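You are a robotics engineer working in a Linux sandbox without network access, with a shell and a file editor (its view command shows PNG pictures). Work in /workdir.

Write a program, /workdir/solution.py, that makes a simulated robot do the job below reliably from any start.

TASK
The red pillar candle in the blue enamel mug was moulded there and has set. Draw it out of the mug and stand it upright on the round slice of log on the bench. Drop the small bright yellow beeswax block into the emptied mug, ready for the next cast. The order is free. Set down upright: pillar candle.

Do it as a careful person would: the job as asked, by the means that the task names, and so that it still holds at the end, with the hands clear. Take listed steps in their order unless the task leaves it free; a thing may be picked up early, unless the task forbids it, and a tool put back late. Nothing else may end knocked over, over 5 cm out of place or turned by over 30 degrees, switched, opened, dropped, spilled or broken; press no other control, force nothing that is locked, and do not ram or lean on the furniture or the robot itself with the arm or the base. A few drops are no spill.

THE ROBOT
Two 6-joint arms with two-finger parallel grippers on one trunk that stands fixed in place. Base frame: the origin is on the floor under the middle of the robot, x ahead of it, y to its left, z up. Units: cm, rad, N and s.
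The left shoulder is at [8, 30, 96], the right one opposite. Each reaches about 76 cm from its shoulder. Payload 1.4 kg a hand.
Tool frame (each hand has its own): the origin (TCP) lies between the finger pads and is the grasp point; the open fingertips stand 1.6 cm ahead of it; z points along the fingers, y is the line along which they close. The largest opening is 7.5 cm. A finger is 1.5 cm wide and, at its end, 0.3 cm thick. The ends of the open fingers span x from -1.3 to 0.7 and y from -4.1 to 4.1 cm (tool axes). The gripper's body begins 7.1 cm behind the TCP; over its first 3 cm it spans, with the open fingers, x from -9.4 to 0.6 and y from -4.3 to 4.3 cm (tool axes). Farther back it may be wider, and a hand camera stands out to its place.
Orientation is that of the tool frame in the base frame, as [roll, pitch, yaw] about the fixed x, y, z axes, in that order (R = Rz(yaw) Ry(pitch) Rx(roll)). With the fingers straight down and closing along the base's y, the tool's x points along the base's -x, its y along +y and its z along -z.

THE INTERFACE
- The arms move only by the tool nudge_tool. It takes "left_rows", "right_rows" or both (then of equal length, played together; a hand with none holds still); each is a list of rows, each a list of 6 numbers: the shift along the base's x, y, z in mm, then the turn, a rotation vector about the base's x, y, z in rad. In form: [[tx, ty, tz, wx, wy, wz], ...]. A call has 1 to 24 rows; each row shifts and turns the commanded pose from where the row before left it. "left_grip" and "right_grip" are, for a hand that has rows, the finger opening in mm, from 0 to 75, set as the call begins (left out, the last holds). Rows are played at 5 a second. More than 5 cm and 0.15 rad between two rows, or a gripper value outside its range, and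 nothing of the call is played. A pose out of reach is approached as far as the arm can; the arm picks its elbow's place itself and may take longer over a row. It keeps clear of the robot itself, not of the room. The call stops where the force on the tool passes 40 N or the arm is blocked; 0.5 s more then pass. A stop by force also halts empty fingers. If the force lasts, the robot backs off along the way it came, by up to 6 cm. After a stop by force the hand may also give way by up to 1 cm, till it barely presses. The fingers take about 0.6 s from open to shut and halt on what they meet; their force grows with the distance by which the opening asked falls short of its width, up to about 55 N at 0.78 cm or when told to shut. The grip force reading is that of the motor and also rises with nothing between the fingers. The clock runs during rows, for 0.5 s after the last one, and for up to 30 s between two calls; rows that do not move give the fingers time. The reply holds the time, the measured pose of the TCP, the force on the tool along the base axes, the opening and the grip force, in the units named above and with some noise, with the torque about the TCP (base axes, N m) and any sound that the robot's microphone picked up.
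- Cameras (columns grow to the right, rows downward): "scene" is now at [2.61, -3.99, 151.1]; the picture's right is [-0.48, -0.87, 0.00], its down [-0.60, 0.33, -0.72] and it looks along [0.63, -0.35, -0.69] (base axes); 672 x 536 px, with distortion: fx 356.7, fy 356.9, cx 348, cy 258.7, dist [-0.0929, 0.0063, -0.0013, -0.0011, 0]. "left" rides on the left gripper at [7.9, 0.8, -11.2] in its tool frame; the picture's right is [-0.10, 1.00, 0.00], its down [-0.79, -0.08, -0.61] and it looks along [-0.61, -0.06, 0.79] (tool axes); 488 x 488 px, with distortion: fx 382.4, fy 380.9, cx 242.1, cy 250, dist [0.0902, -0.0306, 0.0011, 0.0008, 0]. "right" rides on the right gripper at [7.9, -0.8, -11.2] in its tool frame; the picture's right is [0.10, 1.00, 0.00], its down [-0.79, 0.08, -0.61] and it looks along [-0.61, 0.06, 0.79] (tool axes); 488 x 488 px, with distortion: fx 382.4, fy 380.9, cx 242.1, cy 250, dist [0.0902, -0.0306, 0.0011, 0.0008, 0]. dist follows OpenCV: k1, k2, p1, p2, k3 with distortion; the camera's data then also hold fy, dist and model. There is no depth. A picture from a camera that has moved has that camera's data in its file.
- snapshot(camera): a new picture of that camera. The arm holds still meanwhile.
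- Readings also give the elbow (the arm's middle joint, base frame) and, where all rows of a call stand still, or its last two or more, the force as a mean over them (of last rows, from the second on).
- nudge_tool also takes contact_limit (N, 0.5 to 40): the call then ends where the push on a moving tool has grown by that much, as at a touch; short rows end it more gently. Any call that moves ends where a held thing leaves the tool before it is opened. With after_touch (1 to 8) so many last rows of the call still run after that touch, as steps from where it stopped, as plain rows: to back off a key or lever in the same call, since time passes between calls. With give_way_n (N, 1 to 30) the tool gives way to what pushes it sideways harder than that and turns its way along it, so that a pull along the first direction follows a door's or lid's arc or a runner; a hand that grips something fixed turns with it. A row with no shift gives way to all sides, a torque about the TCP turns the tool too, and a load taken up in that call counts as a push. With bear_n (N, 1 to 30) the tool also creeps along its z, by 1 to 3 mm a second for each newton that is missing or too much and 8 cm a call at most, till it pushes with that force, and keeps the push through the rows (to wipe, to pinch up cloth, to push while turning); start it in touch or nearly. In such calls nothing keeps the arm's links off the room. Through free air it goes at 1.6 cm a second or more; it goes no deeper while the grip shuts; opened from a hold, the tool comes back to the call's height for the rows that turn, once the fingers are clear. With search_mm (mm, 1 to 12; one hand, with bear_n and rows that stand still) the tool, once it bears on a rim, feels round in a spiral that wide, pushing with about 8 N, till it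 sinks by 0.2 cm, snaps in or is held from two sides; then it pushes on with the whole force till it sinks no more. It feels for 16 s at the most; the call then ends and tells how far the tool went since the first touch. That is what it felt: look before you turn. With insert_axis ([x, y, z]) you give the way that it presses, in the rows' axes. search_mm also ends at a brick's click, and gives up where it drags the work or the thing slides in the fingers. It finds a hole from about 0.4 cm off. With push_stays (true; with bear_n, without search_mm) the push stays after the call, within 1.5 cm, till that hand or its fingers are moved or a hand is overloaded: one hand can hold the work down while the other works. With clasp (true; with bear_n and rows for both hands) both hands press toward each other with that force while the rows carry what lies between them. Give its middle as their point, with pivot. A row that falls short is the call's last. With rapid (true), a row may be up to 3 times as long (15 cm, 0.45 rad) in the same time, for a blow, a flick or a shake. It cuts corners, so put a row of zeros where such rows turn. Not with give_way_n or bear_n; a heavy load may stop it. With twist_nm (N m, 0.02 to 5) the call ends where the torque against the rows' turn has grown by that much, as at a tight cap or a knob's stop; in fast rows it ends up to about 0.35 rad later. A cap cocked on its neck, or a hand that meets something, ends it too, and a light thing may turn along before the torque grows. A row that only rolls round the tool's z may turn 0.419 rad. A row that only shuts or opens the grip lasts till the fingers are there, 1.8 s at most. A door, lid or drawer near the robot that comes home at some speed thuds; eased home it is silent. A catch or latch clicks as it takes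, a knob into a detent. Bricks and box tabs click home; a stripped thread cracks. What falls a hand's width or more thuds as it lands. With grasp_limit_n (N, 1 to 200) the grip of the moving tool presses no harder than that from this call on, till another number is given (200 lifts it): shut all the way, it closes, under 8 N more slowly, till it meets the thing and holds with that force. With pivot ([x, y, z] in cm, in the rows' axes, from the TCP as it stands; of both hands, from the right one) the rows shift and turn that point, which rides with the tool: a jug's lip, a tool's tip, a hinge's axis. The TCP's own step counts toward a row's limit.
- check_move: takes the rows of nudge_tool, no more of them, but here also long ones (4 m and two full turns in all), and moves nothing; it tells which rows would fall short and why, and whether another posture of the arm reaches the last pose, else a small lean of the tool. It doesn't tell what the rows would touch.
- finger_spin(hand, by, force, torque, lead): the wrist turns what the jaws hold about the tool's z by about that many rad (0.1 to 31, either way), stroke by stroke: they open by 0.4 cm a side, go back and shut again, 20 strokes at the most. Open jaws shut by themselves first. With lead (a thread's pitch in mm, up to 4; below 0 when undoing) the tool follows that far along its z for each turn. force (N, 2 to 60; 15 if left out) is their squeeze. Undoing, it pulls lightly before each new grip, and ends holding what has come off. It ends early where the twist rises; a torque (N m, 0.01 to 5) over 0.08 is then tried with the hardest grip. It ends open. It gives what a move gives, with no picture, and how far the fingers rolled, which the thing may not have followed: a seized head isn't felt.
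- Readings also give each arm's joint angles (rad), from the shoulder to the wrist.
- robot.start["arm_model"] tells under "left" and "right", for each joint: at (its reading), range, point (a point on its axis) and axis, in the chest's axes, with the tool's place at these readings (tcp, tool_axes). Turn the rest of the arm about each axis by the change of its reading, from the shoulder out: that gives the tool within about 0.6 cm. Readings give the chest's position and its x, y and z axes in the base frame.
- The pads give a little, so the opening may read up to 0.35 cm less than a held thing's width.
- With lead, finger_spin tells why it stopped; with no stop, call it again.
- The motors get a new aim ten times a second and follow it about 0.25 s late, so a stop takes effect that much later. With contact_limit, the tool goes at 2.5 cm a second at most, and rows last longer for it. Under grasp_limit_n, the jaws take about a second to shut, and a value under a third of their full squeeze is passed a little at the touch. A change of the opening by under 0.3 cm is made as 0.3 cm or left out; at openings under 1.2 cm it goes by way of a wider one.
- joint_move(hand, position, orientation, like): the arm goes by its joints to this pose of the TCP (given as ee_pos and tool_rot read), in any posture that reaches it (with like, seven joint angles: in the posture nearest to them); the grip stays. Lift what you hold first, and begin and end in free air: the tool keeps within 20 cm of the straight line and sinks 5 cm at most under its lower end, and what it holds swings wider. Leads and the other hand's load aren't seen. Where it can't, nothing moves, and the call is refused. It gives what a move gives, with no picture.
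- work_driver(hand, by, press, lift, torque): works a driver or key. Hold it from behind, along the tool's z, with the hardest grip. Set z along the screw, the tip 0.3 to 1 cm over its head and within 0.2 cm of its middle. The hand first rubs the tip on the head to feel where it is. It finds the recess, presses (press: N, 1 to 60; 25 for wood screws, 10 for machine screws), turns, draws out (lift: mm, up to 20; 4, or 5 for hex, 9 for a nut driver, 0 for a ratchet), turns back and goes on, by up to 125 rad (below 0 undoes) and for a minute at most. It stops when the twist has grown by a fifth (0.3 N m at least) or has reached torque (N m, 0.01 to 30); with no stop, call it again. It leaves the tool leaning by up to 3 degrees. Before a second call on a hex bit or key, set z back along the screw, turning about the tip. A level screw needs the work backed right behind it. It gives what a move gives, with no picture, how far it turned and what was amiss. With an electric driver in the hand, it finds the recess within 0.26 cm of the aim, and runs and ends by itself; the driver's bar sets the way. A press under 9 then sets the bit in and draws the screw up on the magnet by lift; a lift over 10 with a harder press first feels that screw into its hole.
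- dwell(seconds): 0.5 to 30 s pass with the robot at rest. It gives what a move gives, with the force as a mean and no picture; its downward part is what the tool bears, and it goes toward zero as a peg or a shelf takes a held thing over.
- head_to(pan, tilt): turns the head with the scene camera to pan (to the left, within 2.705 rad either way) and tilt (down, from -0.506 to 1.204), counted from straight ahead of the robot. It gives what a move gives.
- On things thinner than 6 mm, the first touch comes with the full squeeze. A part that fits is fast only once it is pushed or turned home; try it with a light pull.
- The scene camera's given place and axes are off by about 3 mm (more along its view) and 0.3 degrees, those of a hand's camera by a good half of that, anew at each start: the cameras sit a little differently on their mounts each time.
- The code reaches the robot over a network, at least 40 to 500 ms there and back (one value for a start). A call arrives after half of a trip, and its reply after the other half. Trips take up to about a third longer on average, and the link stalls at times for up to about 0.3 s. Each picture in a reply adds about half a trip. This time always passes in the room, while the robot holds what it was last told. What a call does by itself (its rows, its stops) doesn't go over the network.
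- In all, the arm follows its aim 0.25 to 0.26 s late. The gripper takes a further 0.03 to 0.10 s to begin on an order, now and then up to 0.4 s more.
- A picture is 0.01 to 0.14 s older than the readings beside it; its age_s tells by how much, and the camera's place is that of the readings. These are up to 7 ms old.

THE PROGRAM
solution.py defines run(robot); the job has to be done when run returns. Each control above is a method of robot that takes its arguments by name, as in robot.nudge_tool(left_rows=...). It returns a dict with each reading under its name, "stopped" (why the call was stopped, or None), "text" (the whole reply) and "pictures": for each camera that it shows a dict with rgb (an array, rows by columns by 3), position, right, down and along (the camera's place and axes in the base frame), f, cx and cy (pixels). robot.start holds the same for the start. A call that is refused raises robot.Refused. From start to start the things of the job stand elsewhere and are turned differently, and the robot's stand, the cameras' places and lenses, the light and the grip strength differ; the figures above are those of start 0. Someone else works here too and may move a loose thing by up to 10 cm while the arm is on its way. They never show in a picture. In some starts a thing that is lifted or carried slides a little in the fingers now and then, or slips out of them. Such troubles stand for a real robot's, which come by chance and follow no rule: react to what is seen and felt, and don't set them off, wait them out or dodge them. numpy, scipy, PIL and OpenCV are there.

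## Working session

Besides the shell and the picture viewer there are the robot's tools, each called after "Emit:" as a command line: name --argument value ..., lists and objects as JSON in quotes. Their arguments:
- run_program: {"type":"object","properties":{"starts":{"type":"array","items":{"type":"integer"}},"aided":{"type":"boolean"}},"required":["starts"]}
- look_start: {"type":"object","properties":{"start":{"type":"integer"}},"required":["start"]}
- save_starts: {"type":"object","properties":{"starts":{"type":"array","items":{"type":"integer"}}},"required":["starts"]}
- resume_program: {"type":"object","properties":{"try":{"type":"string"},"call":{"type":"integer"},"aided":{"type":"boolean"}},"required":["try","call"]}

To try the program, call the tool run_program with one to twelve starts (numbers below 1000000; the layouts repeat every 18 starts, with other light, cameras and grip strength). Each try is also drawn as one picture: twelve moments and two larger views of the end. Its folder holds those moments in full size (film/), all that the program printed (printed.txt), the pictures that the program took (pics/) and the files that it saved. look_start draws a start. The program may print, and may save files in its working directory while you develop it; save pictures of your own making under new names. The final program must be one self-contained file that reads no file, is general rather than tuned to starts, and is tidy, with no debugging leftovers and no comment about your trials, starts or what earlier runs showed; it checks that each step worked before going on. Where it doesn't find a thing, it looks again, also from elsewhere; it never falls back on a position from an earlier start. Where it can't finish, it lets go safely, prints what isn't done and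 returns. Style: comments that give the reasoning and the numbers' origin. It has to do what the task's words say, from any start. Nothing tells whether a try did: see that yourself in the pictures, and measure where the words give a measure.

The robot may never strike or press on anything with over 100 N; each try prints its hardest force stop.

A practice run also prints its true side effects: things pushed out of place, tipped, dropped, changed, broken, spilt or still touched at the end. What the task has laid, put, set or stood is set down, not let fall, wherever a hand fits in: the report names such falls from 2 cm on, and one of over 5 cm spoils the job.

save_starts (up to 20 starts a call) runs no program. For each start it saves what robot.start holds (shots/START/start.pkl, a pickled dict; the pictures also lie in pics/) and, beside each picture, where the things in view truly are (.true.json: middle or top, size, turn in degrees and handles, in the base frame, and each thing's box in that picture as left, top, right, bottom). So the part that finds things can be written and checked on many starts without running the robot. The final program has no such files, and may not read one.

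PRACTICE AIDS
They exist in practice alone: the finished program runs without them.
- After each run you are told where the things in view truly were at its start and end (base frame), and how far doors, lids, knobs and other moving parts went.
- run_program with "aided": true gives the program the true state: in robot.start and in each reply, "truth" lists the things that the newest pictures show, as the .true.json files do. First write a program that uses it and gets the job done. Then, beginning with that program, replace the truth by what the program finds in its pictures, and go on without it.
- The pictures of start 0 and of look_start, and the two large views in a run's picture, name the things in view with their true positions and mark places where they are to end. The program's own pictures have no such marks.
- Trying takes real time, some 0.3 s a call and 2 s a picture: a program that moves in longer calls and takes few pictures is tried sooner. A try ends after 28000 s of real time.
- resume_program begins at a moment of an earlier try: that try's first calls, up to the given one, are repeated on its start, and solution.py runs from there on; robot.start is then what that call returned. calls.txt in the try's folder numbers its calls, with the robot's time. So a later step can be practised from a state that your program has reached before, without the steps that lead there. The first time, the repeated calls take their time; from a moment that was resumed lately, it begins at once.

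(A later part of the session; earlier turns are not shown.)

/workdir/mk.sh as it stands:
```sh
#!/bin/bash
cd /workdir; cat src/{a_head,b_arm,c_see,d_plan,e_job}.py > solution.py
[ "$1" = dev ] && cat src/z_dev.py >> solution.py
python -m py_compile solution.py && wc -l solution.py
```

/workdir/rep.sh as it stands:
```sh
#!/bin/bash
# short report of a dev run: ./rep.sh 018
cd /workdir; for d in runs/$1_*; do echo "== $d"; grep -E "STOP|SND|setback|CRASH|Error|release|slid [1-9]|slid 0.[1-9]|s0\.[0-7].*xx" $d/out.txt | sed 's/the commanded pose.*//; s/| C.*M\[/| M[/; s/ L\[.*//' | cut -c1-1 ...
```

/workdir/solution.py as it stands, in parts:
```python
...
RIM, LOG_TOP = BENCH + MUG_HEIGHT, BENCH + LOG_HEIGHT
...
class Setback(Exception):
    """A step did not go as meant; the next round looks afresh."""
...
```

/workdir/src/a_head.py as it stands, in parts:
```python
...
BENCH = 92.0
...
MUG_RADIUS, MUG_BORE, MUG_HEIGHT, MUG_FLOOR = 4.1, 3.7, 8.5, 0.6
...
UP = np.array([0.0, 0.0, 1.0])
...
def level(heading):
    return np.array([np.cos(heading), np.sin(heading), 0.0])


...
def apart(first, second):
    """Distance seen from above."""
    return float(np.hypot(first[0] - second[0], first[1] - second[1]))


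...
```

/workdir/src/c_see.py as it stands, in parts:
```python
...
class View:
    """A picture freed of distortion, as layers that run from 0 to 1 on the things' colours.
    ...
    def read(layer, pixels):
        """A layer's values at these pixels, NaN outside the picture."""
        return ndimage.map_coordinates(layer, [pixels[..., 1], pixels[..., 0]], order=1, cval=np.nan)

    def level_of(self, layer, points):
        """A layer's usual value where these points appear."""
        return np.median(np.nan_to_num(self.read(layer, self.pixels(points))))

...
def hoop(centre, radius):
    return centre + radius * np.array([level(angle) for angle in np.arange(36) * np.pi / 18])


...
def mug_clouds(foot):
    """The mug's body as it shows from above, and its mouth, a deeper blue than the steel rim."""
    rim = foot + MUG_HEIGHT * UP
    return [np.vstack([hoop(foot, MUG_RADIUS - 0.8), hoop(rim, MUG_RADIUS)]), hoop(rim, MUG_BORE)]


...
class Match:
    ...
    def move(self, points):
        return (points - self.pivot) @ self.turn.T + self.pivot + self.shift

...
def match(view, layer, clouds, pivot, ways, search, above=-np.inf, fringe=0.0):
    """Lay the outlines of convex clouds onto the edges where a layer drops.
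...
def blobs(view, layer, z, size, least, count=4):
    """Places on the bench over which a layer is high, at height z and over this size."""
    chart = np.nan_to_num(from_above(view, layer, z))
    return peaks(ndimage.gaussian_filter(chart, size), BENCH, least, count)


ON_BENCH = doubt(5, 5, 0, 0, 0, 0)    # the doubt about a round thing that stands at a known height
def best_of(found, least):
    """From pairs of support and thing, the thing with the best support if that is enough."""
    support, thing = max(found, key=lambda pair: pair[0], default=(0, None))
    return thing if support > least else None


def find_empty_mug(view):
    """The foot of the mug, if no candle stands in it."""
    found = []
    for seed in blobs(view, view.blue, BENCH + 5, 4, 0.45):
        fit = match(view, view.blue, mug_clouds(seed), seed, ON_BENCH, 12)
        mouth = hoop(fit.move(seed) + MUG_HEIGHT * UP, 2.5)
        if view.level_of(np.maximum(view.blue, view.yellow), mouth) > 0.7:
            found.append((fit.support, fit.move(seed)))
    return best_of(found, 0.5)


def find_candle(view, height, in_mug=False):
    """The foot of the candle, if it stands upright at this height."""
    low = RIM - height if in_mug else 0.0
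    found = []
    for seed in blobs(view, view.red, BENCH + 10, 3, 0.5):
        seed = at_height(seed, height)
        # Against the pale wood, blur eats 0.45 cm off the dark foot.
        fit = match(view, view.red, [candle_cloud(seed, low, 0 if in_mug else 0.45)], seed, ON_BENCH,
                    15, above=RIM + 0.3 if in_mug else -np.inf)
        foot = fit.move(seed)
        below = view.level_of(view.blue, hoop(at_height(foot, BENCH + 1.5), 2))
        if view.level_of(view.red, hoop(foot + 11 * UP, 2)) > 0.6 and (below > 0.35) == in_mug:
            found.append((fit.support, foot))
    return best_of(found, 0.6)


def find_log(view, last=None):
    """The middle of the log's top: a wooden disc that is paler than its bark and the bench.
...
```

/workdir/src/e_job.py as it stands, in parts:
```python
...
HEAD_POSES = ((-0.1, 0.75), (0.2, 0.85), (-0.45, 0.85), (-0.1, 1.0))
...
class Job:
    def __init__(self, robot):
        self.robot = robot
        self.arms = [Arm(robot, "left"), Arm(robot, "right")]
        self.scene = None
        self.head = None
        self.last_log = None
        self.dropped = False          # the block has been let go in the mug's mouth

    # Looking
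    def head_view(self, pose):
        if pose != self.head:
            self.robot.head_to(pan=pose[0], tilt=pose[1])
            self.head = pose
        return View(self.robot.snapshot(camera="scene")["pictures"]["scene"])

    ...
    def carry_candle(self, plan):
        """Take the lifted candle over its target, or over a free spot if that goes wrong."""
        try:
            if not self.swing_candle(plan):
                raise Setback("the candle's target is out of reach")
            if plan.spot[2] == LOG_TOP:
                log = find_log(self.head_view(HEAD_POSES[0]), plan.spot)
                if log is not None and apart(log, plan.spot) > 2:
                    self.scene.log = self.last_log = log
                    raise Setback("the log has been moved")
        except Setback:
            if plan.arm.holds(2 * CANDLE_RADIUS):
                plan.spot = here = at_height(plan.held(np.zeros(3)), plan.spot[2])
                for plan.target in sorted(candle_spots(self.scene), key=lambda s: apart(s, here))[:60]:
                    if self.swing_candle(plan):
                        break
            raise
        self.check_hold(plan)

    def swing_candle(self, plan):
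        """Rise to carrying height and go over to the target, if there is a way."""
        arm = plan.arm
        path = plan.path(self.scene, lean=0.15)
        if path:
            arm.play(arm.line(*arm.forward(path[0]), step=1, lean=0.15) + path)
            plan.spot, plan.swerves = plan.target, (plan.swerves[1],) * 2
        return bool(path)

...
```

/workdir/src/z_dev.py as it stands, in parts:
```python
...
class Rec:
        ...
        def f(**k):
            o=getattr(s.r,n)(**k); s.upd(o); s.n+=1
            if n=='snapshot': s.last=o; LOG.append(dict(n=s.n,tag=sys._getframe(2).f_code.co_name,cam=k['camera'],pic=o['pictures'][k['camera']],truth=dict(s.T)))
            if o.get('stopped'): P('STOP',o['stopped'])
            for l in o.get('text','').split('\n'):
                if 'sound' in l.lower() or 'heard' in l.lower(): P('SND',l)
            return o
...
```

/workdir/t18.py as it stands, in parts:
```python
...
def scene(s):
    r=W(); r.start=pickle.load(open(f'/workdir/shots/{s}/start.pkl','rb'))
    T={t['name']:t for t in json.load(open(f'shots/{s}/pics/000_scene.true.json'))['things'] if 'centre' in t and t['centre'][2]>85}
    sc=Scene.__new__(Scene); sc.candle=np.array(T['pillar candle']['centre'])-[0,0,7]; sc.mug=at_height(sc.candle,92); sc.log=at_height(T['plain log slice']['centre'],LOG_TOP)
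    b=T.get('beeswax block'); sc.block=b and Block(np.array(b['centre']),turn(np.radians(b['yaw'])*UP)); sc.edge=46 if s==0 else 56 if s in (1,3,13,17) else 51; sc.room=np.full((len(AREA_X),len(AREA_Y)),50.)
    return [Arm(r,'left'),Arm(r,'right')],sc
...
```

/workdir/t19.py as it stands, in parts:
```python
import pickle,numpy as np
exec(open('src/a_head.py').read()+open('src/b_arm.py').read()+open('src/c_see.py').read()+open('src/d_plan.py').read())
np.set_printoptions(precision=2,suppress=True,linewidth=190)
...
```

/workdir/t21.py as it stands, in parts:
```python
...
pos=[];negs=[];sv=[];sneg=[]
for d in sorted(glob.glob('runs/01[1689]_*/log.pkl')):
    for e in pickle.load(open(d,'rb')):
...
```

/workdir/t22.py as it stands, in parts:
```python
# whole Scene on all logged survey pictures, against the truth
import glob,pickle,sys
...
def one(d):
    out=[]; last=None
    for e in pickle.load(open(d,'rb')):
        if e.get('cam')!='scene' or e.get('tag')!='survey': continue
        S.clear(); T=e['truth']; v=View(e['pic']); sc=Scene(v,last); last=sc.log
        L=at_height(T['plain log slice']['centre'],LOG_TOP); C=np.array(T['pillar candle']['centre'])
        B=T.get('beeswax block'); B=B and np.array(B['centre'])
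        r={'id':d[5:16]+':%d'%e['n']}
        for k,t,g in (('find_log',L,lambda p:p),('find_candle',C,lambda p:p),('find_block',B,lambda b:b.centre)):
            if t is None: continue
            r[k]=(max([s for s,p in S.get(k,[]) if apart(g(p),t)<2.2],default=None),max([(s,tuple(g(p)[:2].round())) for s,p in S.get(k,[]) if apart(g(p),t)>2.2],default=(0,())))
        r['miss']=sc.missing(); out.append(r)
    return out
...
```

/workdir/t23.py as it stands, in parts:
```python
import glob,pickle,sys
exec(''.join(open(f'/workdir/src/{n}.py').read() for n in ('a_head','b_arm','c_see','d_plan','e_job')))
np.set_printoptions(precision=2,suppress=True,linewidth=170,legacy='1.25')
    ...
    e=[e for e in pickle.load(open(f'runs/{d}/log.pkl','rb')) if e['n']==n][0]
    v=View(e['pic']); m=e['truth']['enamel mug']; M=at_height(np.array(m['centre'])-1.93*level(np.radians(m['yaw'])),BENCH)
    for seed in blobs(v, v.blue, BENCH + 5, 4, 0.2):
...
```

View /workdir/pics/mugfill.png

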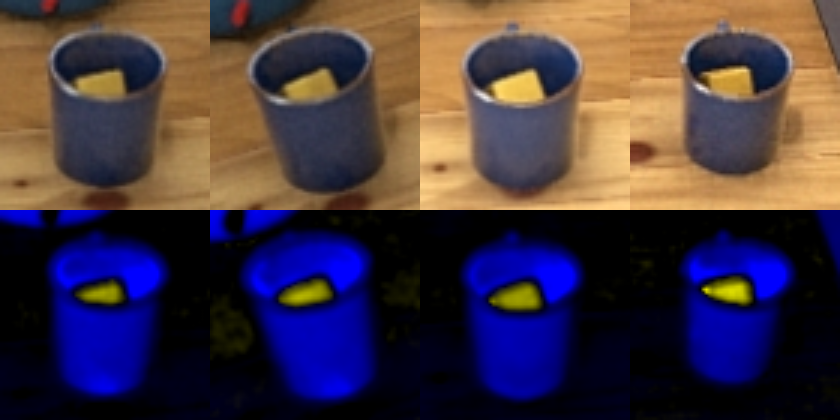

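```bash
cd /workdir && python - <<'EOF'
p='src/c_see.py'; s=open(p).read()
old=s[s.index('''    found = []
    for seed in blobs(view, view.blue'''):s.index("def find_candle")]
new='''    whole = ndimage.grey_closing(view.blue, 17)     # covers a block in it, some 15 pixels across
    found = []
    for seed in blobs(view, whole, BENCH + 5, 4, 0.45):
        fit = match(view, view.blue, mug_clouds(seed), seed, ON_BENCH, 12)
        if view.level_of(whole, hoop(fit.move(seed) + MUG_HEIGHT * UP, 2.5)) > 0.55:
            found.append((fit.support, fit.move(seed)))
    return best_of(found, 0.5)


'''
s=s.replace(old,new); open(p,'w').write(s)
EOF
cat > t24.py <<'EOF'
import glob,pickle,sys,json
src=''.join(open(f'/workdir/src/{n}.py').read() for n in ('a_head','b_arm','c_see','d_plan','e_job'))
src=src.replace("        if view.level_of(whole, hoop(fit.move(seed) + MUG_HEIGHT * UP, 2.5)) > 0.55:","        S.append((fit.support,view.level_of(whole, hoop(fit.move(seed) + MUG_HEIGHT * UP, 2.5)),fit.move(seed),seed))\n        if S[-1][1]>0.55:")
exec(src); S=[]
def one(d):
    out=[]
    if 'shots' in d:
        st=pickle.load(open(d,'rb')); items=[(d[6:8],st['pictures']['scene'],None,False)]
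    else:
        items=[]
        for e in pickle.load(open(d,'rb')):
            if e.get('cam')=='scene' and e.get('tag')=='survey':
                m=e['truth']['enamel mug']; M=np.array(m['centre'])-1.93*level(np.radians(m['yaw']))
                items.append((d[5:16]+':%d'%e['n'],e['pic'],M,apart(M,e['truth']['pillar candle']['centre'])>3))
    for i,pic,M,empty in items:
        S.clear(); r=find_empty_mug(View(pic))
        true=[s for s in S if empty and apart(s[2],M)<2.2]; false=[s for s in S if not(empty and apart(s[2],M)<2.2)]
        out.append((i,empty,r is not None,max([(round(s[0],2),round(s[1],2),round(apart(s[2],s[3]),1)) for s in true],default=None),[(round(s[0],2),round(s[1],2),i) for s in false]))
    return out
from multiprocessing import Pool
np.set_printoptions(legacy='1.25')
with Pool(2) as p: R=sum(p.map(one,sorted(glob.glob('runs/01[1689]_*/log.pkl')+glob.glob('shots/*/start.pkl'))),[])
print(len(R),'wrong',[r[:4] for r in R if r[1]!=r[2]])
T=[r[3]+(r[0],) for r in R if r[3]]
print('low support',sorted(T)[:3],'\nlow mouth',sorted(T,key=lambda t:t[1])[:3],'\nfar seed',sorted(T,key=lambda t:t[2])[-3:])
F=sum((r[4] for r in R),[]); print('false, mouth>0.4:',sorted(f for f in F if f[1]>0.4)[-4:],'\nfalse, support>0.4',sorted((f for f in F if f[0]>0.4),key=lambda f:f[1])[-4:])
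EOF
python t24.py
```

```text
123 wrong []
low support [(0.67, 0.76, 3.8, '019_start30:151'), (0.71, 0.79, 3.9, '016_start17:165'), (0.72, 0.71, 3.6, '019_start34:87')] 
low mouth [(0.72, 0.71, 3.6, '019_start34:87'), (0.72, 0.72, 3.7, '019_start20:60'), (0.72, 0.76, 4.3, '019_start20:62')] 
far seed [(0.97, 1.0, 5.3, '016_start17:102'), (0.98, 1.0, 5.3, '016_start17:134'), (0.81, 1.0, 5.6, '016_start4/:69')]
false, mouth>0.4: [(0.94, 1.0, '011_start4/:72'), (0.96, 1.0, '011_start4/:74'), (0.97, 1.0, '011_start4/:68'), (0.97, 1.0, '011_start4/:70')] 
false, support>0.4 [(0.97, 1.0, '011_start4/:68'), (0.97, 1.0, '011_start4/:70'), (0.94, 1.0, '011_start4/:72'), (0.96, 1.0, '011_start4/:74')]
```

```bash
cd /workdir && sed -i 's/for seed in blobs(view, whole, BENCH + 5, 4, 0.45):/for seed in blobs(view, whole, BENCH + 7, 4, 0.45):/' src/c_see.py && sed -i "s/round(apart(s\[2\],s\[3\]),1))/round(s[3][0]-s[2][0],1))/; s/'\\\\nfar seed',sorted(T,key=lambda t:t\[2\])\[-3:\]/'\\\\nseed dx',np.percentile([t[2] for t in T],[0,10,50,90,100])/" t24.py && python t24.py | cut -c1-260
```

```text
123 wrong []
low support [(0.67, 0.76, 1.1, '019_start30:151'), (0.71, 0.79, 1.3, '016_start17:165'), (0.72, 0.71, 1.0, '019_start34:87')] 
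low mouth [(0.72, 0.71, 1.0, '019_start34:87'), (0.72, 0.72, 1.2, '019_start20:60'), (0.72, 0.76, 1.2, '019_start20:62')] 
seed dx [1.   1.2  1.6  2.32 3.1 ]
false, mouth>0.4: [(0.94, 1.0, '011_start4/:72'), (0.96, 1.0, '011_start4/:74'), (0.97, 1.0, '011_start4/:68'), (0.97, 1.0, '011_start4/:70')] 
false, support>0.4 [(0.97, 1.0, '011_start4/:68'), (0.97, 1.0, '011_start4/:70'), (0.94, 1.0, '011_start4/:72'), (0.96, 1.0, '011_start4/:74')]
```

```bash
cd /workdir && sed -i 's/for seed in blobs(view, whole, BENCH + 7, 4, 0.45):/for seed in blobs(view, whole, RIM - 0.5, 4, 0.45):/' src/c_see.py && python - <<'EOF'
p='src/e_job.py'; s=open(p).read()
s=s.replace('''            if plan.spot[2] == LOG_TOP:
                log = find_log(self.head_view(HEAD_POSES[0]), plan.spot)
                if log is not None and apart(log, plan.spot) > 2:
                    self.scene.log = self.last_log = log
                    raise Setback("the log has been moved")
''','''            if plan.spot[2] == LOG_TOP:
                self.check_log(plan.spot)
''')
s=s.replace('''    def swing_candle(self, plan):''','''    def check_log(self, spot):
        """Make sure that the log still lies under the candle, which would tip on its edge."""
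        log = find_log(self.head_view(HEAD_POSES[0]), spot)
        if log is None and not self.log_missed:     # a second time it is the arm that hides it
            self.log_missed = True
            raise Setback("the log is not where it was")
        if log is not None and apart(log, spot) > 2:
            self.scene.log = self.last_log = log
            raise Setback("the log has been moved")

    def swing_candle(self, plan):''')
s=s.replace('''        self.last_log = None
''','''        self.last_log = None
        self.log_missed = False
''')
open(p,'w').write(s)
EOF
cat > src/z_fault.py <<'EOF'

_sv=Job.survey; NS=[0]
def fs(j):
    _sv(j); NS[0]+=1; s=j.scene; y=round([t for t in RR[0].start['truth'] if t['name']=='pillar candle'][0]['centre'][1],1); n=NS[0]
    d=lambda *v:np.array([*v,0.])
    if y==-23.1 and n==1: s.candle=s.candle+d(1,6); s.mug=s.mug+d(1,6)
    if y==-8.4 and n==1: j.last_log=s.log=s.log+d(-4,4.5)
    if y==-21.9 and n==2: s.block.centre=s.block.centre+d(3,5)
    if y==-12.3 and n==2: s.mug=s.mug+d(0,-6)
    if y==4.6 and n==1: s.candle=s.candle+d(2,-1.5); s.mug=s.mug+d(2,-1.5)
    if y==-7.0 and n==1: s.candle=s.candle+d(6,0); s.mug=s.mug+d(6,0)
Job.survey=fs
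EOF
./mk.sh dev && cat src/z_fault.py >> solution.py && python t24.py | head -4 | cut -c1-200
```

```text
1374 solution.py
123 wrong []
low support [(0.67, 0.76, 0.0, '019_start30:151'), (0.71, 0.79, -0.2, '016_start17:165'), (0.72, 0.71, -0.0, '019_start34:87')] 
low mouth [(0.72, 0.71, -0.0, '019_start34:87'), (0.72, 0.72, 0.2, '019_start20:60'), (0.72, 0.76, 0.2, '019_start20:62')] 
seed dx [-0.2   0.    0.5   0.92  1.6 ]
```

Emit:
run_program --starts '[36,32,41,43,39,38]' --aided true

```text
start 36: the program ran to its end; ended at 115 s after 69 calls; force stops 0; side effects: none; picture: runs/020_start36/film.png
truly, at the start (base frame, cm): pillar candle middle [58.0, -23.1, 99.6], turned -90.0 degrees; plain log slice middle [59.9, -5.5, 92.7], turned 13.0 degrees; beeswax block middle [55.1, -35.5, 93.5], turned -56.0 degrees; enamel mug middle [59.9, -23.1, 96.3], turned 0.0 degrees; wicked candle jar middle [55.0, 12.9, 95.5], turned -90.0 degrees; birdhouse front middle [55.0, 58.0, 92.9], turned 2.0 degrees; old horseshoe middle [54.7, -58.0, 92.5], turned -90.0 degrees
truly, at the end (base frame, cm): pillar candle middle [60.4, -5.5, 100.4], turned -74.0 degrees; plain log slice middle [59.9, -5.5, 92.7], turned 13.0 degrees; beeswax block middle [57.4, -21.8, 95.6], turned 33.0 degrees; birdhouse front middle [55.0, 58.0, 92.9], turned 2.0 degrees; old horseshoe middle [54.7, -58.0, 92.5], turned -90.0 degrees; enamel mug middle [59.7, -23.0, 96.3], turned -2.0 degrees; birch block middle [55.0, 78.0, 94.5], turned -86.0 degrees; wicked candle jar middle [55.0, 12.9, 95.5], turned -90.0 degrees; wire wheel switch middle [67.0, -70.0, 95.0], turned to -0.0 degrees (shut 0.0, open 50.0)
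truly, parts that move: wire wheel switch turns from 0 (shut) to 50 (open) degrees: -0 at the start, -0 to -0 on the way, -0 at the end; tumbler lid turns from 0 (shut) to 100 (open) degrees: -0 at the start, -0 to -0 on the way, -0 at the end; craft drawer slides from 0 (shut) to 420 (open) mm: 0 at the start, 0 to 0 on the way, 0 at the end; tumbler switch turns from 0 (shut) to 50 (open) degrees: 0 at the start, 0 to 0 on the way, 0 at the end; branding iron switch turns from 0 (shut) to 50 (open) degrees: -0 at the start, -0 to -0 on the way, -0 at the end; wax melter dial turns from 0 (shut) to 90 (open) degrees: 0 at the start, 0 to 0 on the way, 0 at the end; wax spigot turns from 0 (shut) to 80 (open) degrees: 0 at the start, 0 to 0 on the way, 0 at the end
Looking again: the candle is not where the head camera saw it
Done: the candle stands on the log and the block is in the mug.

start 32: the program ran to its end; ended at 139 s after 86 calls; force stops 0; side effects: none; picture: runs/020_start32/film.png
truly, at the start (base frame, cm): pillar candle middle [63.0, -8.4, 99.6], turned -90.0 degrees; plain log slice middle [64.4, 11.0, 92.7], turned 26.0 degrees; beeswax block middle [64.5, -17.8, 93.5], turned 179.0 degrees; wicked candle jar middle [60.0, 27.6, 95.5], turned -90.0 degrees; old horseshoe middle [59.7, -48.0, 92.5], turned -90.0 degrees; beeswax block middle [68.5, 28.1, 73.0], turned -100.0 degrees; enamel mug middle [64.9, -8.4, 96.3], turned 0.0 degrees; beeswax block middle [68.6, 37.0, 73.0], turned -98.0 degrees; beeswax block middle [68.3, 19.2, 73.0], turned -97.0 degrees; beeswax block middle [68.5, -17.1, 73.0], turned -94.0 degrees; craft drawer middle [73.3, 11.0, 74.5], slid to 0.0 (shut 0.0, open 42.0); electric branding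 iron middle [79.2, -28.0, 95.6], turned 0.0 degrees; birdhouse front middle [60.0, 68.0, 92.9], turned 2.0 degrees; branding iron switch middle [82.0, -28.0, 99.4], turned to -0.0 degrees (shut 0.0, open 50.0); wire wheel switch middle [72.0, -60.0, 95.0], turned to -0.0 degrees (shut 0.0, open 50.0)
truly, at the end (base frame, cm): pillar candle middle [64.5, 11.3, 100.4], turned -74.0 degrees; plain log slice middle [64.4, 11.0, 92.7], turned 26.0 degrees; beeswax block middle [63.1, -8.4, 95.7], turned -158.0 degrees; old horseshoe middle [59.7, -48.0, 92.5], turned -90.0 degrees; wicked candle jar middle [60.0, 27.6, 95.5], turned -90.0 degrees; birdhouse front middle [60.0, 68.0, 92.9], turned 2.0 degrees
truly, parts that move: craft drawer slides from 0 (shut) to 420 (open) mm: 0 at the start, 0 to 0 on the way, 0 at the end; branding iron switch turns from 0 (shut) to 50 (open) degrees: -0 at the start, -0 to -0 on the way, -0 at the end; wire wheel switch turns from 0 (shut) to 50 (open) degrees: -0 at the start, -0 to -0 on the way, -0 at the end; tumbler switch turns from 0 (shut) to 50 (open) degrees: 0 at the start, 0 to 0 on the way, 0 at the end; tumbler lid turns from 0 (shut) to 100 (open) degrees: -0 at the start, -0 to -0 on the way, -0 at the end; wax spigot turns from 0 (shut) to 80 (open) degrees: 0 at the start, 0 to 0 on the way, 0 at the end; wax melter dial turns from 0 (shut) to 90 (open) degrees: 0 at the start, 0 to 0 on the way, 0 at the end
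Looking again: the log has been moved
Done: the candle stands on the log and the block is in the mug.

start 41: the program ran to its end; ended at 113 s after 72 calls; force stops 0; side effects: none; picture: runs/020_start41/film.png
truly, at the start (base frame, cm): pillar candle middle [63.0, -21.9, 99.6], turned -90.0 degrees; plain log slice middle [66.1, -0.7, 92.7], turned 32.0 degrees; enamel mug middle [64.9, -21.9, 96.3], turned 0.0 degrees; wicked candle jar middle [60.0, 14.1, 95.5], turned -90.0 degrees; beeswax block middle [68.5, -27.1, 73.0], turned -94.0 degrees; beeswax block middle [68.6, 27.0, 73.0], turned -98.0 degrees; beeswax block middle [68.5, 36.1, 73.0], turned -100.0 degrees; beeswax block middle [68.4, -18.2, 73.0], turned -90.0 degrees; beeswax block middle [68.5, 18.1, 73.0], turned -100.0 degrees; old horseshoe middle [59.7, -58.0, 92.5], turned -90.0 degrees; electric branding iron middle [79.2, -38.0, 95.6], turned 0.0 degrees
truly, at the end (base frame, cm): pillar candle middle [65.9, -0.3, 100.4], turned -72.0 degrees; plain log slice middle [66.1, -0.7, 92.7], turned 32.0 degrees; beeswax block middle [61.8, -20.9, 95.6], turned -144.0 degrees; birdhouse front middle [60.0, 58.0, 92.9], turned 2.0 degrees; old horseshoe middle [59.7, -58.0, 92.5], turned -90.0 degrees; birch block middle [60.0, 78.0, 94.5], turned -86.0 degrees; enamel mug middle [64.5, -21.9, 96.3], turned 1.0 degrees
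truly, parts that move: branding iron switch turns from 0 (shut) to 50 (open) degrees: -0 at the start, -0 to -0 on the way, -0 at the end; tumbler switch turns from 0 (shut) to 50 (open) degrees: 0 at the start, 0 to 0 on the way, 0 at the end; tumbler lid turns from 0 (shut) to 100 (open) degrees: -0 at the start, -0 to -0 on the way, -0 at the end; craft drawer slides from 0 (shut) to 420 (open) mm: 0 at the start, 0 to 0 on the way, 0 at the end; wax melter dial turns from 0 (shut) to 90 (open) degrees: 0 at the start, 0 to 0 on the way, 0 at the end; wax spigot turns from 0 (shut) to 80 (open) degrees: 0 at the start, 0 to 0 on the way, 0 at the end; wire wheel switch turns from 0 (shut) to 50 (open) degrees: -0 at the start, -0 to -0 on the way, -0 at the end
Looking again: the block is not where the head camera saw it
Done: the candle stands on the log and the block is in the mug.

start 43: the program ran to its end; ended at 141 s after 89 calls; force stops 0; side effects: none; picture: runs/020_start43/film.png
truly, at the start (base frame, cm): pillar candle middle [63.0, -12.3, 99.6], turned -90.0 degrees; plain log slice middle [59.4, 3.8, 92.7], turned -24.0 degrees; beeswax block middle [58.5, -34.0, 93.5], turned 51.0 degrees; wicked candle jar middle [60.0, 23.7, 95.5], turned -90.0 degrees; enamel mug middle [64.9, -12.3, 96.3], turned 0.0 degrees; beeswax block middle [68.5, 28.1, 73.0], turned -100.0 degrees; beeswax block middle [68.6, 37.0, 73.0], turned -98.0 degrees; beeswax block middle [68.3, 19.2, 73.0], turned -97.0 degrees; beeswax block middle [68.5, -17.1, 73.0], turned -94.0 degrees; craft drawer middle [73.3, 11.0, 74.5], slid to 0.0 (shut 0.0, open 42.0); electric branding iron middle [79.2, -28.0, 95.6], turned 0.0 degrees; wire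 wheel switch middle [72.0, -60.0, 95.0], turned to -0.0 degrees (shut 0.0, open 50.0)
truly, at the end (base frame, cm): pillar candle middle [59.8, 4.5, 100.4], turned -75.0 degrees; plain log slice middle [59.4, 3.8, 92.7], turned -24.0 degrees; beeswax block middle [64.0, -13.2, 95.6], turned 1.0 degrees; old horseshoe middle [59.7, -48.0, 92.5], turned -90.0 degrees; birdhouse front middle [60.0, 68.0, 92.9], turned 2.0 degrees; wicked candle jar middle [60.0, 23.7, 95.5], turned -90.0 degrees; polish slurry jug middle [61.0, -75.8, 96.0], turned -90.0 degrees
truly, parts that move: craft drawer slides from 0 (shut) to 420 (open) mm: 0 at the start, 0 to 0 on the way, 0 at the end; wire wheel switch turns from 0 (shut) to 50 (open) degrees: -0 at the start, -0 to -0 on the way, -0 at the end; tumbler lid turns from 0 (shut) to 100 (open) degrees: -0 at the start, -0 to -0 on the way, -0 at the end; branding iron switch turns from 0 (shut) to 50 (open) degrees: -0 at the start, -0 to -0 on the way, -0 at the end; wax melter dial turns from 0 (shut) to 90 (open) degrees: 0 at the start, 0 to 0 on the way, 0 at the end; wax spigot turns from 0 (shut) to 80 (open) degrees: 0 at the start, 0 to 0 on the way, 0 at the end; wire brush wheel turns from 0 (shut) to 360 (open) degrees: 0 at the start, 0 to 0 on the way, 0 at the end; tumbler switch turns from 0 (shut) to 50 (open) degrees: 0 at the start, 0 to 0 on the way, 0 at the end
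Looking again: the mug is not where the head camera saw it
Done: the candle stands on the log and the block is in the mug.

start 39: the program ran to its end; ended at 132 s after 84 calls; force stops 0; side effects: none; picture: runs/020_start39/film.png
truly, at the start (base frame, cm): pillar candle middle [68.0, 4.6, 99.6], turned -90.0 degrees; plain log slice middle [63.7, 16.9, 92.7], turned -124.0 degrees; beeswax block middle [59.7, -23.1, 93.5], turned 43.0 degrees; wicked candle jar middle [65.0, 40.6, 95.5], turned -90.0 degrees; enamel mug middle [69.9, 4.6, 96.3], turned 0.0 degrees; birdhouse front middle [65.0, 68.0, 92.9], turned 2.0 degrees
truly, at the end (base frame, cm): pillar candle middle [63.9, 17.0, 100.4], turned -81.0 degrees; plain log slice middle [63.7, 16.9, 92.7], turned -124.0 degrees; beeswax block middle [68.0, 4.8, 95.9], turned 30.0 degrees; wicked candle jar middle [65.0, 40.6, 95.5], turned -90.0 degrees; old horseshoe middle [64.7, -48.0, 92.5], turned -90.0 degrees; birdhouse front middle [65.0, 68.0, 92.9], turned 2.0 degrees
truly, parts that move: tumbler switch turns from 0 (shut) to 50 (open) degrees: 0 at the start, 0 to 0 on the way, 0 at the end; wax spigot turns from 0 (shut) to 80 (open) degrees: 0 at the start, 0 to 0 on the way, 0 at the end; wax melter dial turns from 0 (shut) to 90 (open) degrees: 0 at the start, 0 to 0 on the way, 0 at the end; craft drawer slides from 0 (shut) to 420 (open) mm: 0 at the start, 0 to 0 on the way, 0 at the end; tumbler lid turns from 0 (shut) to 100 (open) degrees: -0 at the start, -0 to -0 on the way, -0 at the end; branding iron switch turns from 0 (shut) to 50 (open) degrees: -0 at the start, -0 to -0 on the way, -0 at the end; wire wheel switch turns from 0 (shut) to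 50 (open) degrees: -0 at the start, -0 to -0 on the way, -0 at the end
Done: the candle stands on the log and the block is in the mug.

start 38: the program ran to its end; ended at 110 s after 72 calls; force stops 0; side effects: none; picture: runs/020_start38/film.png
truly, at the start (base frame, cm): pillar candle middle [66.3, -7.0, 99.6], turned -90.0 degrees; plain log slice middle [69.4, 11.8, 92.7], turned 158.0 degrees; beeswax block middle [60.9, -15.8, 93.5], turned -175.0 degrees; wicked candle jar middle [63.3, 29.0, 95.5], turned -90.0 degrees; enamel mug middle [68.2, -7.0, 96.3], turned 0.0 degrees; birdhouse front middle [60.0, 63.0, 92.9], turned 2.0 degrees; electric branding iron middle [79.2, -33.0, 95.6], turned 0.0 degrees; craft drawer middle [73.3, 6.0, 74.5], slid to 0.0 (shut 0.0, open 42.0)
truly, at the end (base frame, cm): pillar candle middle [69.0, 11.0, 100.4], turned -74.0 degrees; plain log slice middle [69.4, 11.8, 92.7], turned 158.0 degrees; beeswax block middle [64.9, -7.8, 95.6], turned 173.0 degrees; old horseshoe middle [59.7, -53.0, 92.5], turned -90.0 degrees; birdhouse front middle [60.0, 63.0, 92.9], turned 2.0 degrees; wicked candle jar middle [63.3, 29.0, 95.5], turned -90.0 degrees
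truly, parts that move: craft drawer slides from 0 (shut) to 420 (open) mm: 0 at the start, 0 to 0 on the way, 0 at the end; tumbler lid turns from 0 (shut) to 100 (open) degrees: -0 at the start, -0 to -0 on the way, -0 at the end; wax spigot turns from 0 (shut) to 80 (open) degrees: 0 at the start, 0 to 0 on the way, 0 at the end; wax melter dial turns from 0 (shut) to 90 (open) degrees: 0 at the start, 0 to 0 on the way, 0 at the end; branding iron switch turns from 0 (shut) to 50 (open) degrees: -0 at the start, -0 to -0 on the way, -0 at the end
Looking again: the candle is not where the head camera saw it
Done: the candle stands on the log and the block is in the mug.
```

```bash
cd /workdir && ./rep.sh 020
```

```text
== runs/020_start32
80   release [ 64.2  -7.9 103.9] | M[63.  -8.4]y0 B[ 62.9  -8.2 101.2]t46
fill True | C[64.5 11.3 93.4]t0 M[63.1 -8.5]y0 B[63.1 -8.4 95.7]t41 L[64.4 11. ]
== runs/020_start36
7   setback in take_candle the candle is not where the head camera saw it
63   release [ 58.3 -22.3 102.5] | M[ 57.8 -23.1]y-1 B[ 57.3 -22.8 101. ]t62
7   fit align take_candle 70 [ 0.4 -3.  -0.6] [-1.  0. -3.] s0.16
7   fit align take_candle 30 [0. 0. 0.] [0. 0. 0.] s0.02
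fill True | C[60.4 -5.5 93.4]t0 M[ 57.8 -22.9]y-2 B[ 57.4 -21.8  95.6]t90 L[59.9 -5.5]
== runs/020_start38
9   setback in take_candle the candle is not where the head camera saw it
60   release [ 68.3  -6.5 103.1] | M[66.4 -6.9]y0 B[ 66.2  -6.6 101.8]t48
7   fit align take_candle 70 [-1.4  3.   2. ] [ 3. -1.  3.] s0.61
7   fit align take_candle 30 [-0.7  0.6  2.1] [ 1. -2.  1.] s0.51
7   fit align take_candle 120 [-0.8  0.6  2.1] [ 1. -1.  1.] s0.65
9   fit align take_candle 70 [-2.8  1.7 -0.1] [1. 2. 2.] s0.63
9   fit align take_candle 30 [-0.6  1.   1.3] [ 1. -2.  1.] s0.33
9   fit align take_candle 120 [-1.3 -0.5  0.5] [ 0. -0. -0.] s0.52
fill True | C[69.  11.  93.4]t0 M[66.3 -7. ]y1 B[64.9 -7.8 95.6]t90 L[69.4 11.8]
== runs/020_start39
52   release [ 68.9   6.1 102.9] | M[67.9  4.6]y0 B[ 67.7   5.  100.9]t54
fill True | C[63.9 17.  93.4]t0 M[67.9  4.6]y0 B[68.   4.8 95.9]t50 L[63.7 16.9]
== runs/020_start41
36   setback in take_block the block is not where the head camera saw it
66   release [ 63.7 -22.3 102.1] | M[ 62.6 -21.9]y1 B[ 62.  -22.1 100.7]t62
36   fit align take_block 30 [-1.6  0.7 -0.1] [1. 2. 0.] s0.19
fill True | C[65.9 -0.3 93.4]t0 M[ 62.6 -21.9]y1 B[ 61.8 -20.9  95.6]t90 L[66.1 -0.7]
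== runs/020_start43
58   setback in drop_block the mug is not where the head camera saw it
83   release [ 63.3 -12.1 104.2] | M[ 62.9 -12.3]y0 B[ 62.  -12.9 102.7]t63
51   fit align sight_mug 30 [-0.6  3.9 -0.4] [1. 4. 5.] s0.63
fill True | C[59.8  4.5 93.4]t0 M[ 62.9 -12.3]y0 B[ 64.  -13.2  95.6]t90 L[59.4  3.8]
```

```bash
cd /workdir && cat mk.sh && wc -l src/*.py && cat src/a_head.py src/b_arm.py
```

```text
#!/bin/bash
cd /workdir; cat src/{a_head,b_arm,c_see,d_plan,e_job}.py > solution.py
[ "$1" = dev ] && cat src/z_dev.py >> solution.py
python -m py_compile solution.py && wc -l solution.py
   72 src/a_head.py
  240 src/b_arm.py
  351 src/c_see.py
   36 src/c_stub.py
  270 src/d_plan.py
  371 src/e_job.py
   43 src/z_aided.py
   70 src/z_dev.py
   12 src/z_fault.py
 1465 total
"""Draw the candle out of its mug, stand it on the log slice, drop the wax block into the mug.

The program works in rounds. Each round swings the arms out of the way, finds the things in
the head camera's picture and does the one step that their state calls for. So every step is
checked by the next round, and a thing that slipped or was moved is simply taken again.
Close to a thing the hand's own camera guides the fingers. Units: cm, rad, N, base frame.
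"""
import itertools
from contextlib import suppress
from dataclasses import dataclass, replace

import cv2
import numpy as np
from scipy import ndimage
from scipy.optimize import least_squares, lsq_linear
from scipy.spatial.transform import Rotation

# Measures of the room and the things.
BENCH = 92.0
CANDLE_RADIUS, CANDLE_HEIGHT = 3.2, 14.0
CANDLE_WEIGHT = 4.1                    # N: 450 cm3 of wax at 0.93 g/cm3
MUG_RADIUS, MUG_BORE, MUG_HEIGHT, MUG_FLOOR = 4.1, 3.7, 8.5, 0.6
LOG_RADIUS, LOG_FACE, LOG_HEIGHT = 5.0, 4.7, 1.4
BLOCK = np.array([6.0, 3.6, 3.0])
BLOCK_WEIGHT = 0.6                     # N: 65 cm3 of wax
RIM, LOG_TOP = BENCH + MUG_HEIGHT, BENCH + LOG_HEIGHT

UP = np.array([0.0, 0.0, 1.0])
OPEN = 7.5


class Setback(Exception):
    """A step did not go as meant; the next round looks afresh."""


def turn(vector):
    return Rotation.from_rotvec(vector).as_matrix()


def turn_between(first, second):
    """The rotation vector that takes one orientation into another."""
    return Rotation.from_matrix(second @ first.T).as_rotvec()


def level(heading):
    return np.array([np.cos(heading), np.sin(heading), 0.0])


def tool(heading, pitch):
    """Tool axes: fingers toward heading and pitch below level, jaws level, camera underneath."""
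    z = np.cos(pitch) * level(heading) - np.sin(pitch) * UP
    y = level(heading + np.pi / 2)
    return np.column_stack([np.cross(y, z), y, z])


def at_height(place, z):
    return np.array([place[0], place[1], z], float)


def apart(first, second):
    """Distance seen from above."""
    return float(np.hypot(first[0] - second[0], first[1] - second[1]))


def wrap(angle, period=2 * np.pi):
    return (angle + period / 2) % period - period / 2


def eased(count):
    """Fractions of a way for about so many rows, easing in and out so that nothing swings."""
    even = np.linspace(0, 1, int(count) + 3)[1:]
    return (even + (1 - np.cos(np.pi * even)) / 2) / 2


# ---------------------------------------------------------------------------- the arms

# N m per rad, from the sag under a known weight: the three wrist joints are the soft ones.
STIFFNESS = np.array([80.0, 80.0, 80.0, 10.0, 10.0, 10.0])
# rad by which friction makes each joint trail its command, from moves through free air.
FRICTION = np.array([0.003, 0.012, 0.009, 0.009, 0.002, 0.003])
WRIST = np.array([-4.4, 0.0, -19.0])   # in the tool frame


def hand_balls(width):
    """The hand as balls (x, y, z, radius) in the tool frame, with the jaws this far open."""
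    half = width / 2
    balls = [(9.2, 0, -12.1, 1.8), (6, 0, -12, 1.2), (3, 0, -12, 1.2),      # camera and stalk
             (-4.4, 0, -13, 3.2), (-4.4, 0, -18, 3.2), (-4.4, 0, -23, 3.5),   # wrist
             (-1, 0, -8.3, 1.6)]                                            # body's underside
    for side in (-1, 1):
        balls += [(0.2, side * (half + 0.2), 1.2, 0.5), (0, side * (half + 0.5), -1.5, 0.7),
                  (-0.6, side * (half + 1.4), -5.5, 1.3), (-8, side * (half + 1.4), -6.5, 1.5),
                  (-1, side * 3, -8.3, 1.6)]
    if width < 4:                       # only the block is held so narrowly
        balls.append((2.5, 0, -0.5, 3))
    return np.array(balls, float)


class Arm:
    """One arm, steered in joint space.

    The joints are springs: the candle's weight pulls the hand some 5 cm and 8 degrees below its
    command. So the command is the wanted posture, plus the sag under the load, plus the lag that
    friction causes, plus a trim learnt from the readings. The hand also truly lies off its
    readings; that bias is learnt from its camera, and all poses here include it.
    """

    def __init__(self, robot, side):
        self.robot, self.side = robot, side
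        model = robot.start["arm_model"][side]
        chest = np.array(robot.start["chest position"])
        self.used = [i for i, axis in enumerate(model["axis"]) if np.any(axis)]
        self.zero = np.array(model["at"])[self.used]
        self.points = np.array(model["point"])[self.used] + chest
        self.axes = np.array(model["axis"])[self.used]
        self.axes /= np.linalg.norm(self.axes, axis=1, keepdims=True)
        self.tcp = np.array(model["tcp"]) + chest
        self.frame = Rotation.from_matrix(np.array(model["tool_axes"]).T).as_matrix()
        self.base = self.points[0]

        # Stay 0.05 rad off the stops, and keep the elbow bent by 0.25 rad: that costs 0.4 cm of
        # reach and leaves room for the sag's correction.
        self.low, self.high = np.array(model["range"])[self.used].T + [[0.05], [-0.05]]
        upper, fore = np.diff(self.points[1:4], axis=0)
        bend = np.arccos(upper @ fore / np.linalg.norm(upper) / np.linalg.norm(fore))
        self.low[2] = self.zero[2] - bend + 0.25

        self.bias = np.zeros(3), np.eye(3)      # the true tool in the frame of the read one
        self.load = 0.0
        self.reading = robot.start
        self.posture, self.trim, self.push = self.joints(), np.zeros(6), np.zeros(6)
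        self.command = self.chain(self.posture)[:2]

    # Kinematics

    def chain(self, posture):
        """The tool's place and axes as they would be read, and every joint's point and axis."""
        turns = turn(self.axes * (posture - self.zero)[:, None])
        frame, shift, points, axes = np.eye(3), np.zeros(3), [], []
        for point, axis, step in zip(self.points, self.axes, turns):
            points.append(frame @ point + shift)
            axes.append(frame @ axis)
            frame = frame @ step
            shift = points[-1] - frame @ point
        return frame @ self.tcp + shift, frame @ self.frame, np.array(points), np.array(axes)

    def biased(self, place, frame):
        return place + frame @ self.bias[0], frame @ self.bias[1]

    def forward(self, posture):
        return self.biased(*self.chain(posture)[:2])

    def heading_to(self, place):
        return float(np.arctan2(place[1] - self.base[1], place[0] - self.base[0]))

    def solve(self, place, frame, seed=None, lean=0.01):
        """The posture for a pose, or None if it is out of reach.

        Damped least squares in which the place comes first: at the limit of reach the tool's axes
        give way, by up to lean.
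        """
        posture = np.clip(self.zero if seed is None else seed, self.low, self.high)
        for weight in (20.0, 2.0):                  # how many cm a radian counts
            for _ in range(20):
                *read, points, axes = self.chain(posture)
                now, now_frame = self.biased(*read)
                shift, swing = place - now, turn_between(now_frame, frame)
                slope = np.vstack([np.cross(axes, now - points).T, weight * axes.T, 0.45 * np.eye(6)])
                step = lsq_linear(slope, np.r_[shift, weight * swing, np.zeros(6)],
                                  (self.low - posture, self.high - posture), method="bvls").x
                if np.abs(step).max() < 3e-4:
                    break
                posture = posture + step / max(1, 2 * np.abs(step).max())
            if np.linalg.norm(swing) > lean:
                return None
            if np.linalg.norm(shift) < 0.15:
                return posture
        return None

    def arc(self, start, end):
        """Postures along the joints' own way, at about 15 cm and 0.5 rad a second."""
        (first, first_frame), (last, last_frame) = self.forward(start), self.forward(end)
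        count = max(np.linalg.norm(last - first) / 3, np.abs(end - start).max() / 0.12,
                    np.linalg.norm(turn_between(first_frame, last_frame)) / 0.1)
        return [start + share * (end - start) for share in eased(count)]

    def follow(self, poses, seed, lean):
        """The postures for a row of poses, or None if one is out of reach."""
        path = [seed]
        for place, frame in poses:
            path.append(self.solve(place, frame, path[-1], lean))
            if path[-1] is None:
                return None
        return path[1:]

    # Readings

    def joints(self):
        return np.array(self.reading[self.side + "_joint angles"])[self.used]

    def pose(self):
        return self.forward(self.joints())

    def holds(self, size):
        """Whether the jaws are shut on a thing of this size; the pads give up to 0.35 cm."""
        return -0.8 < self.reading[self.side + "_width"] - size < 0.4

    def look(self):
        view = View(self.robot.snapshot(camera=self.side)["pictures"][self.side])
        read, read_frame = self.chain(self.joints())[:2]
        place, frame = self.biased(read, read_frame)
        swing = frame @ read_frame.T
        view.position, view.axes = place + swing @ (view.position - read), swing @ view.axes
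        return view

    def correct(self, fit):
        """Learn the bias from a match: the thing seemed displaced because the hand is."""
        read, read_frame = self.chain(self.joints())[:2]
        place, frame = self.biased(read, read_frame)
        self.bias = (fit.undo(place) - read) @ read_frame, read_frame.T @ fit.turn.T @ frame

    # Moving

    def sag(self):
        """How far the load bends each joint from its command."""
        place, _, points, axes = self.chain(self.posture)
        return self.load * np.cross(axes, place - points)[:, 2] / 100 / STIFFNESS

    def rows_to(self, aim):
        """The rows that take the command to a posture; each may hold 5 cm and 0.15 rad."""
        place, frame = self.chain(aim)[:2]
        row = np.r_[10 * (place - self.command[0]), turn_between(self.command[1], frame)]
        parts = int(max(np.linalg.norm(row[:3]) / 48, np.linalg.norm(row[3:]) / 0.145)) + 1
        self.command = place, frame
        return [(row / parts).tolist()] * parts

    def play(self, path, load=None, grip=None, retry=True):
        """Run through postures, one a row, while the load changes evenly to a new value."""
        loads = np.linspace(self.load, self.load if load is None else load, len(path) + 1)[1:]
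        jaws = {} if grip is None else {self.side + "_grip": 10 * grip}
        rows = []
        for number, (posture, self.load) in enumerate(zip(path, loads), 1):
            # Friction turns round as soon as a joint does; a trim holds only where it was learnt.
            moved, self.posture = posture - self.posture, posture
            self.push = np.clip(self.push + moved / 0.004, -1, 1)
            self.trim = self.trim * np.exp(-np.abs(moved) / 0.02)
            aim = posture + self.sag() + self.trim
            rows += self.rows_to(aim + FRICTION * self.push)
            if len(rows) < 20 and number < len(path):           # a call takes 24 rows
                continue
            # A call that ends with the tool 7 cm off its command counts as blocked. The candle's
            # weight and friction add up to that; at rest, friction can bear 15 % of the weight.
            laden = self.load > BLOCK_WEIGHT
            if laden:
                rows += [[0.0] * 6] + self.rows_to(aim - 0.15 * self.sag())
            self.reading = self.robot.nudge_tool(**{self.side + "_rows": rows}, **jaws)
            rows, stop = [], self.reading["stopped"]
            if stop:
                self.recover()
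                if not (retry and laden and self.load and "blocked" in stop):
                    raise Setback("the %s arm stopped: %s" % (self.side, stop))
                self.play(self.arc(self.posture, posture), retry=False)

    def recover(self):
        """After a stop the command is unknown, as the arm sags on; a joint move sets it anew."""
        if not self.holds(2 * CANDLE_RADIUS):
            self.load = 0.0
        self.posture, self.trim, self.push = self.joints(), np.zeros(6), np.zeros(6)
        like = np.array(self.reading[self.side + "_joint angles"])
        like[self.used] += self.sag()
        place, frame = self.command = self.chain(like[self.used])[:2]
        with suppress(self.robot.Refused):      # settle() then has to trim away what is left
            self.reading = self.robot.joint_move(
                hand=self.side, position=place.tolist(), like=like.tolist(),
                orientation=Rotation.from_matrix(frame).as_euler("xyz").tolist())

    def line(self, place, frame=None, step=1.5, lean=0.1):
        """Postures that take the tool along a straight line, by about step a row."""
        first, first_frame = self.forward(self.posture)
        swing = np.zeros(3) if frame is None else turn_between(first_frame, frame)
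        count = max(np.linalg.norm(place - first) / step, np.linalg.norm(swing) / 0.07)
        path = self.follow([(first + share * (place - first), turn(share * swing) @ first_frame)
                            for share in eased(count)], self.posture, lean)
        if path is None:
            raise Setback("a pose is out of the %s arm's reach" % self.side)
        return path

    def glide(self, place, frame=None, load=None, **manner):
        self.play(self.line(place, frame, **manner), load)

    def settle(self, within=0.25, tries=4):
        """Trim the command until the readings show the wanted pose."""
        for _ in range(tries):
            (place, frame), (now, now_frame) = self.forward(self.posture), self.pose()
            if (np.linalg.norm(place - now) < within
                    and np.linalg.norm(turn_between(now_frame, frame)) < 0.08 * within):
                return
            error = self.posture - self.joints()
            back = (error * self.push <= 0) & (np.abs(error) > 0.002)
            self.push = np.where(back, np.sign(error), self.push)
            # The cap keeps a blocked hand from winding up to more than a few newtons.
            self.trim = np.clip(self.trim + np.where(back, 0.3, 0.85) * error, -0.07, 0.07)
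            self.play([self.posture] * 2)

    def relax(self):
        """Command the arm to where it is, so that it presses on nothing and won't spring."""
        self.posture, self.trim, self.push = self.joints(), np.zeros(6), np.zeros(6)
        self.play([self.posture] * 2, load=0.0)

    def grip(self, width):
        """Set the jaws and wait for them: up to 0.5 s till they begin and 0.6 s on the way."""
        self.play([self.posture] * 4, grip=width)
```

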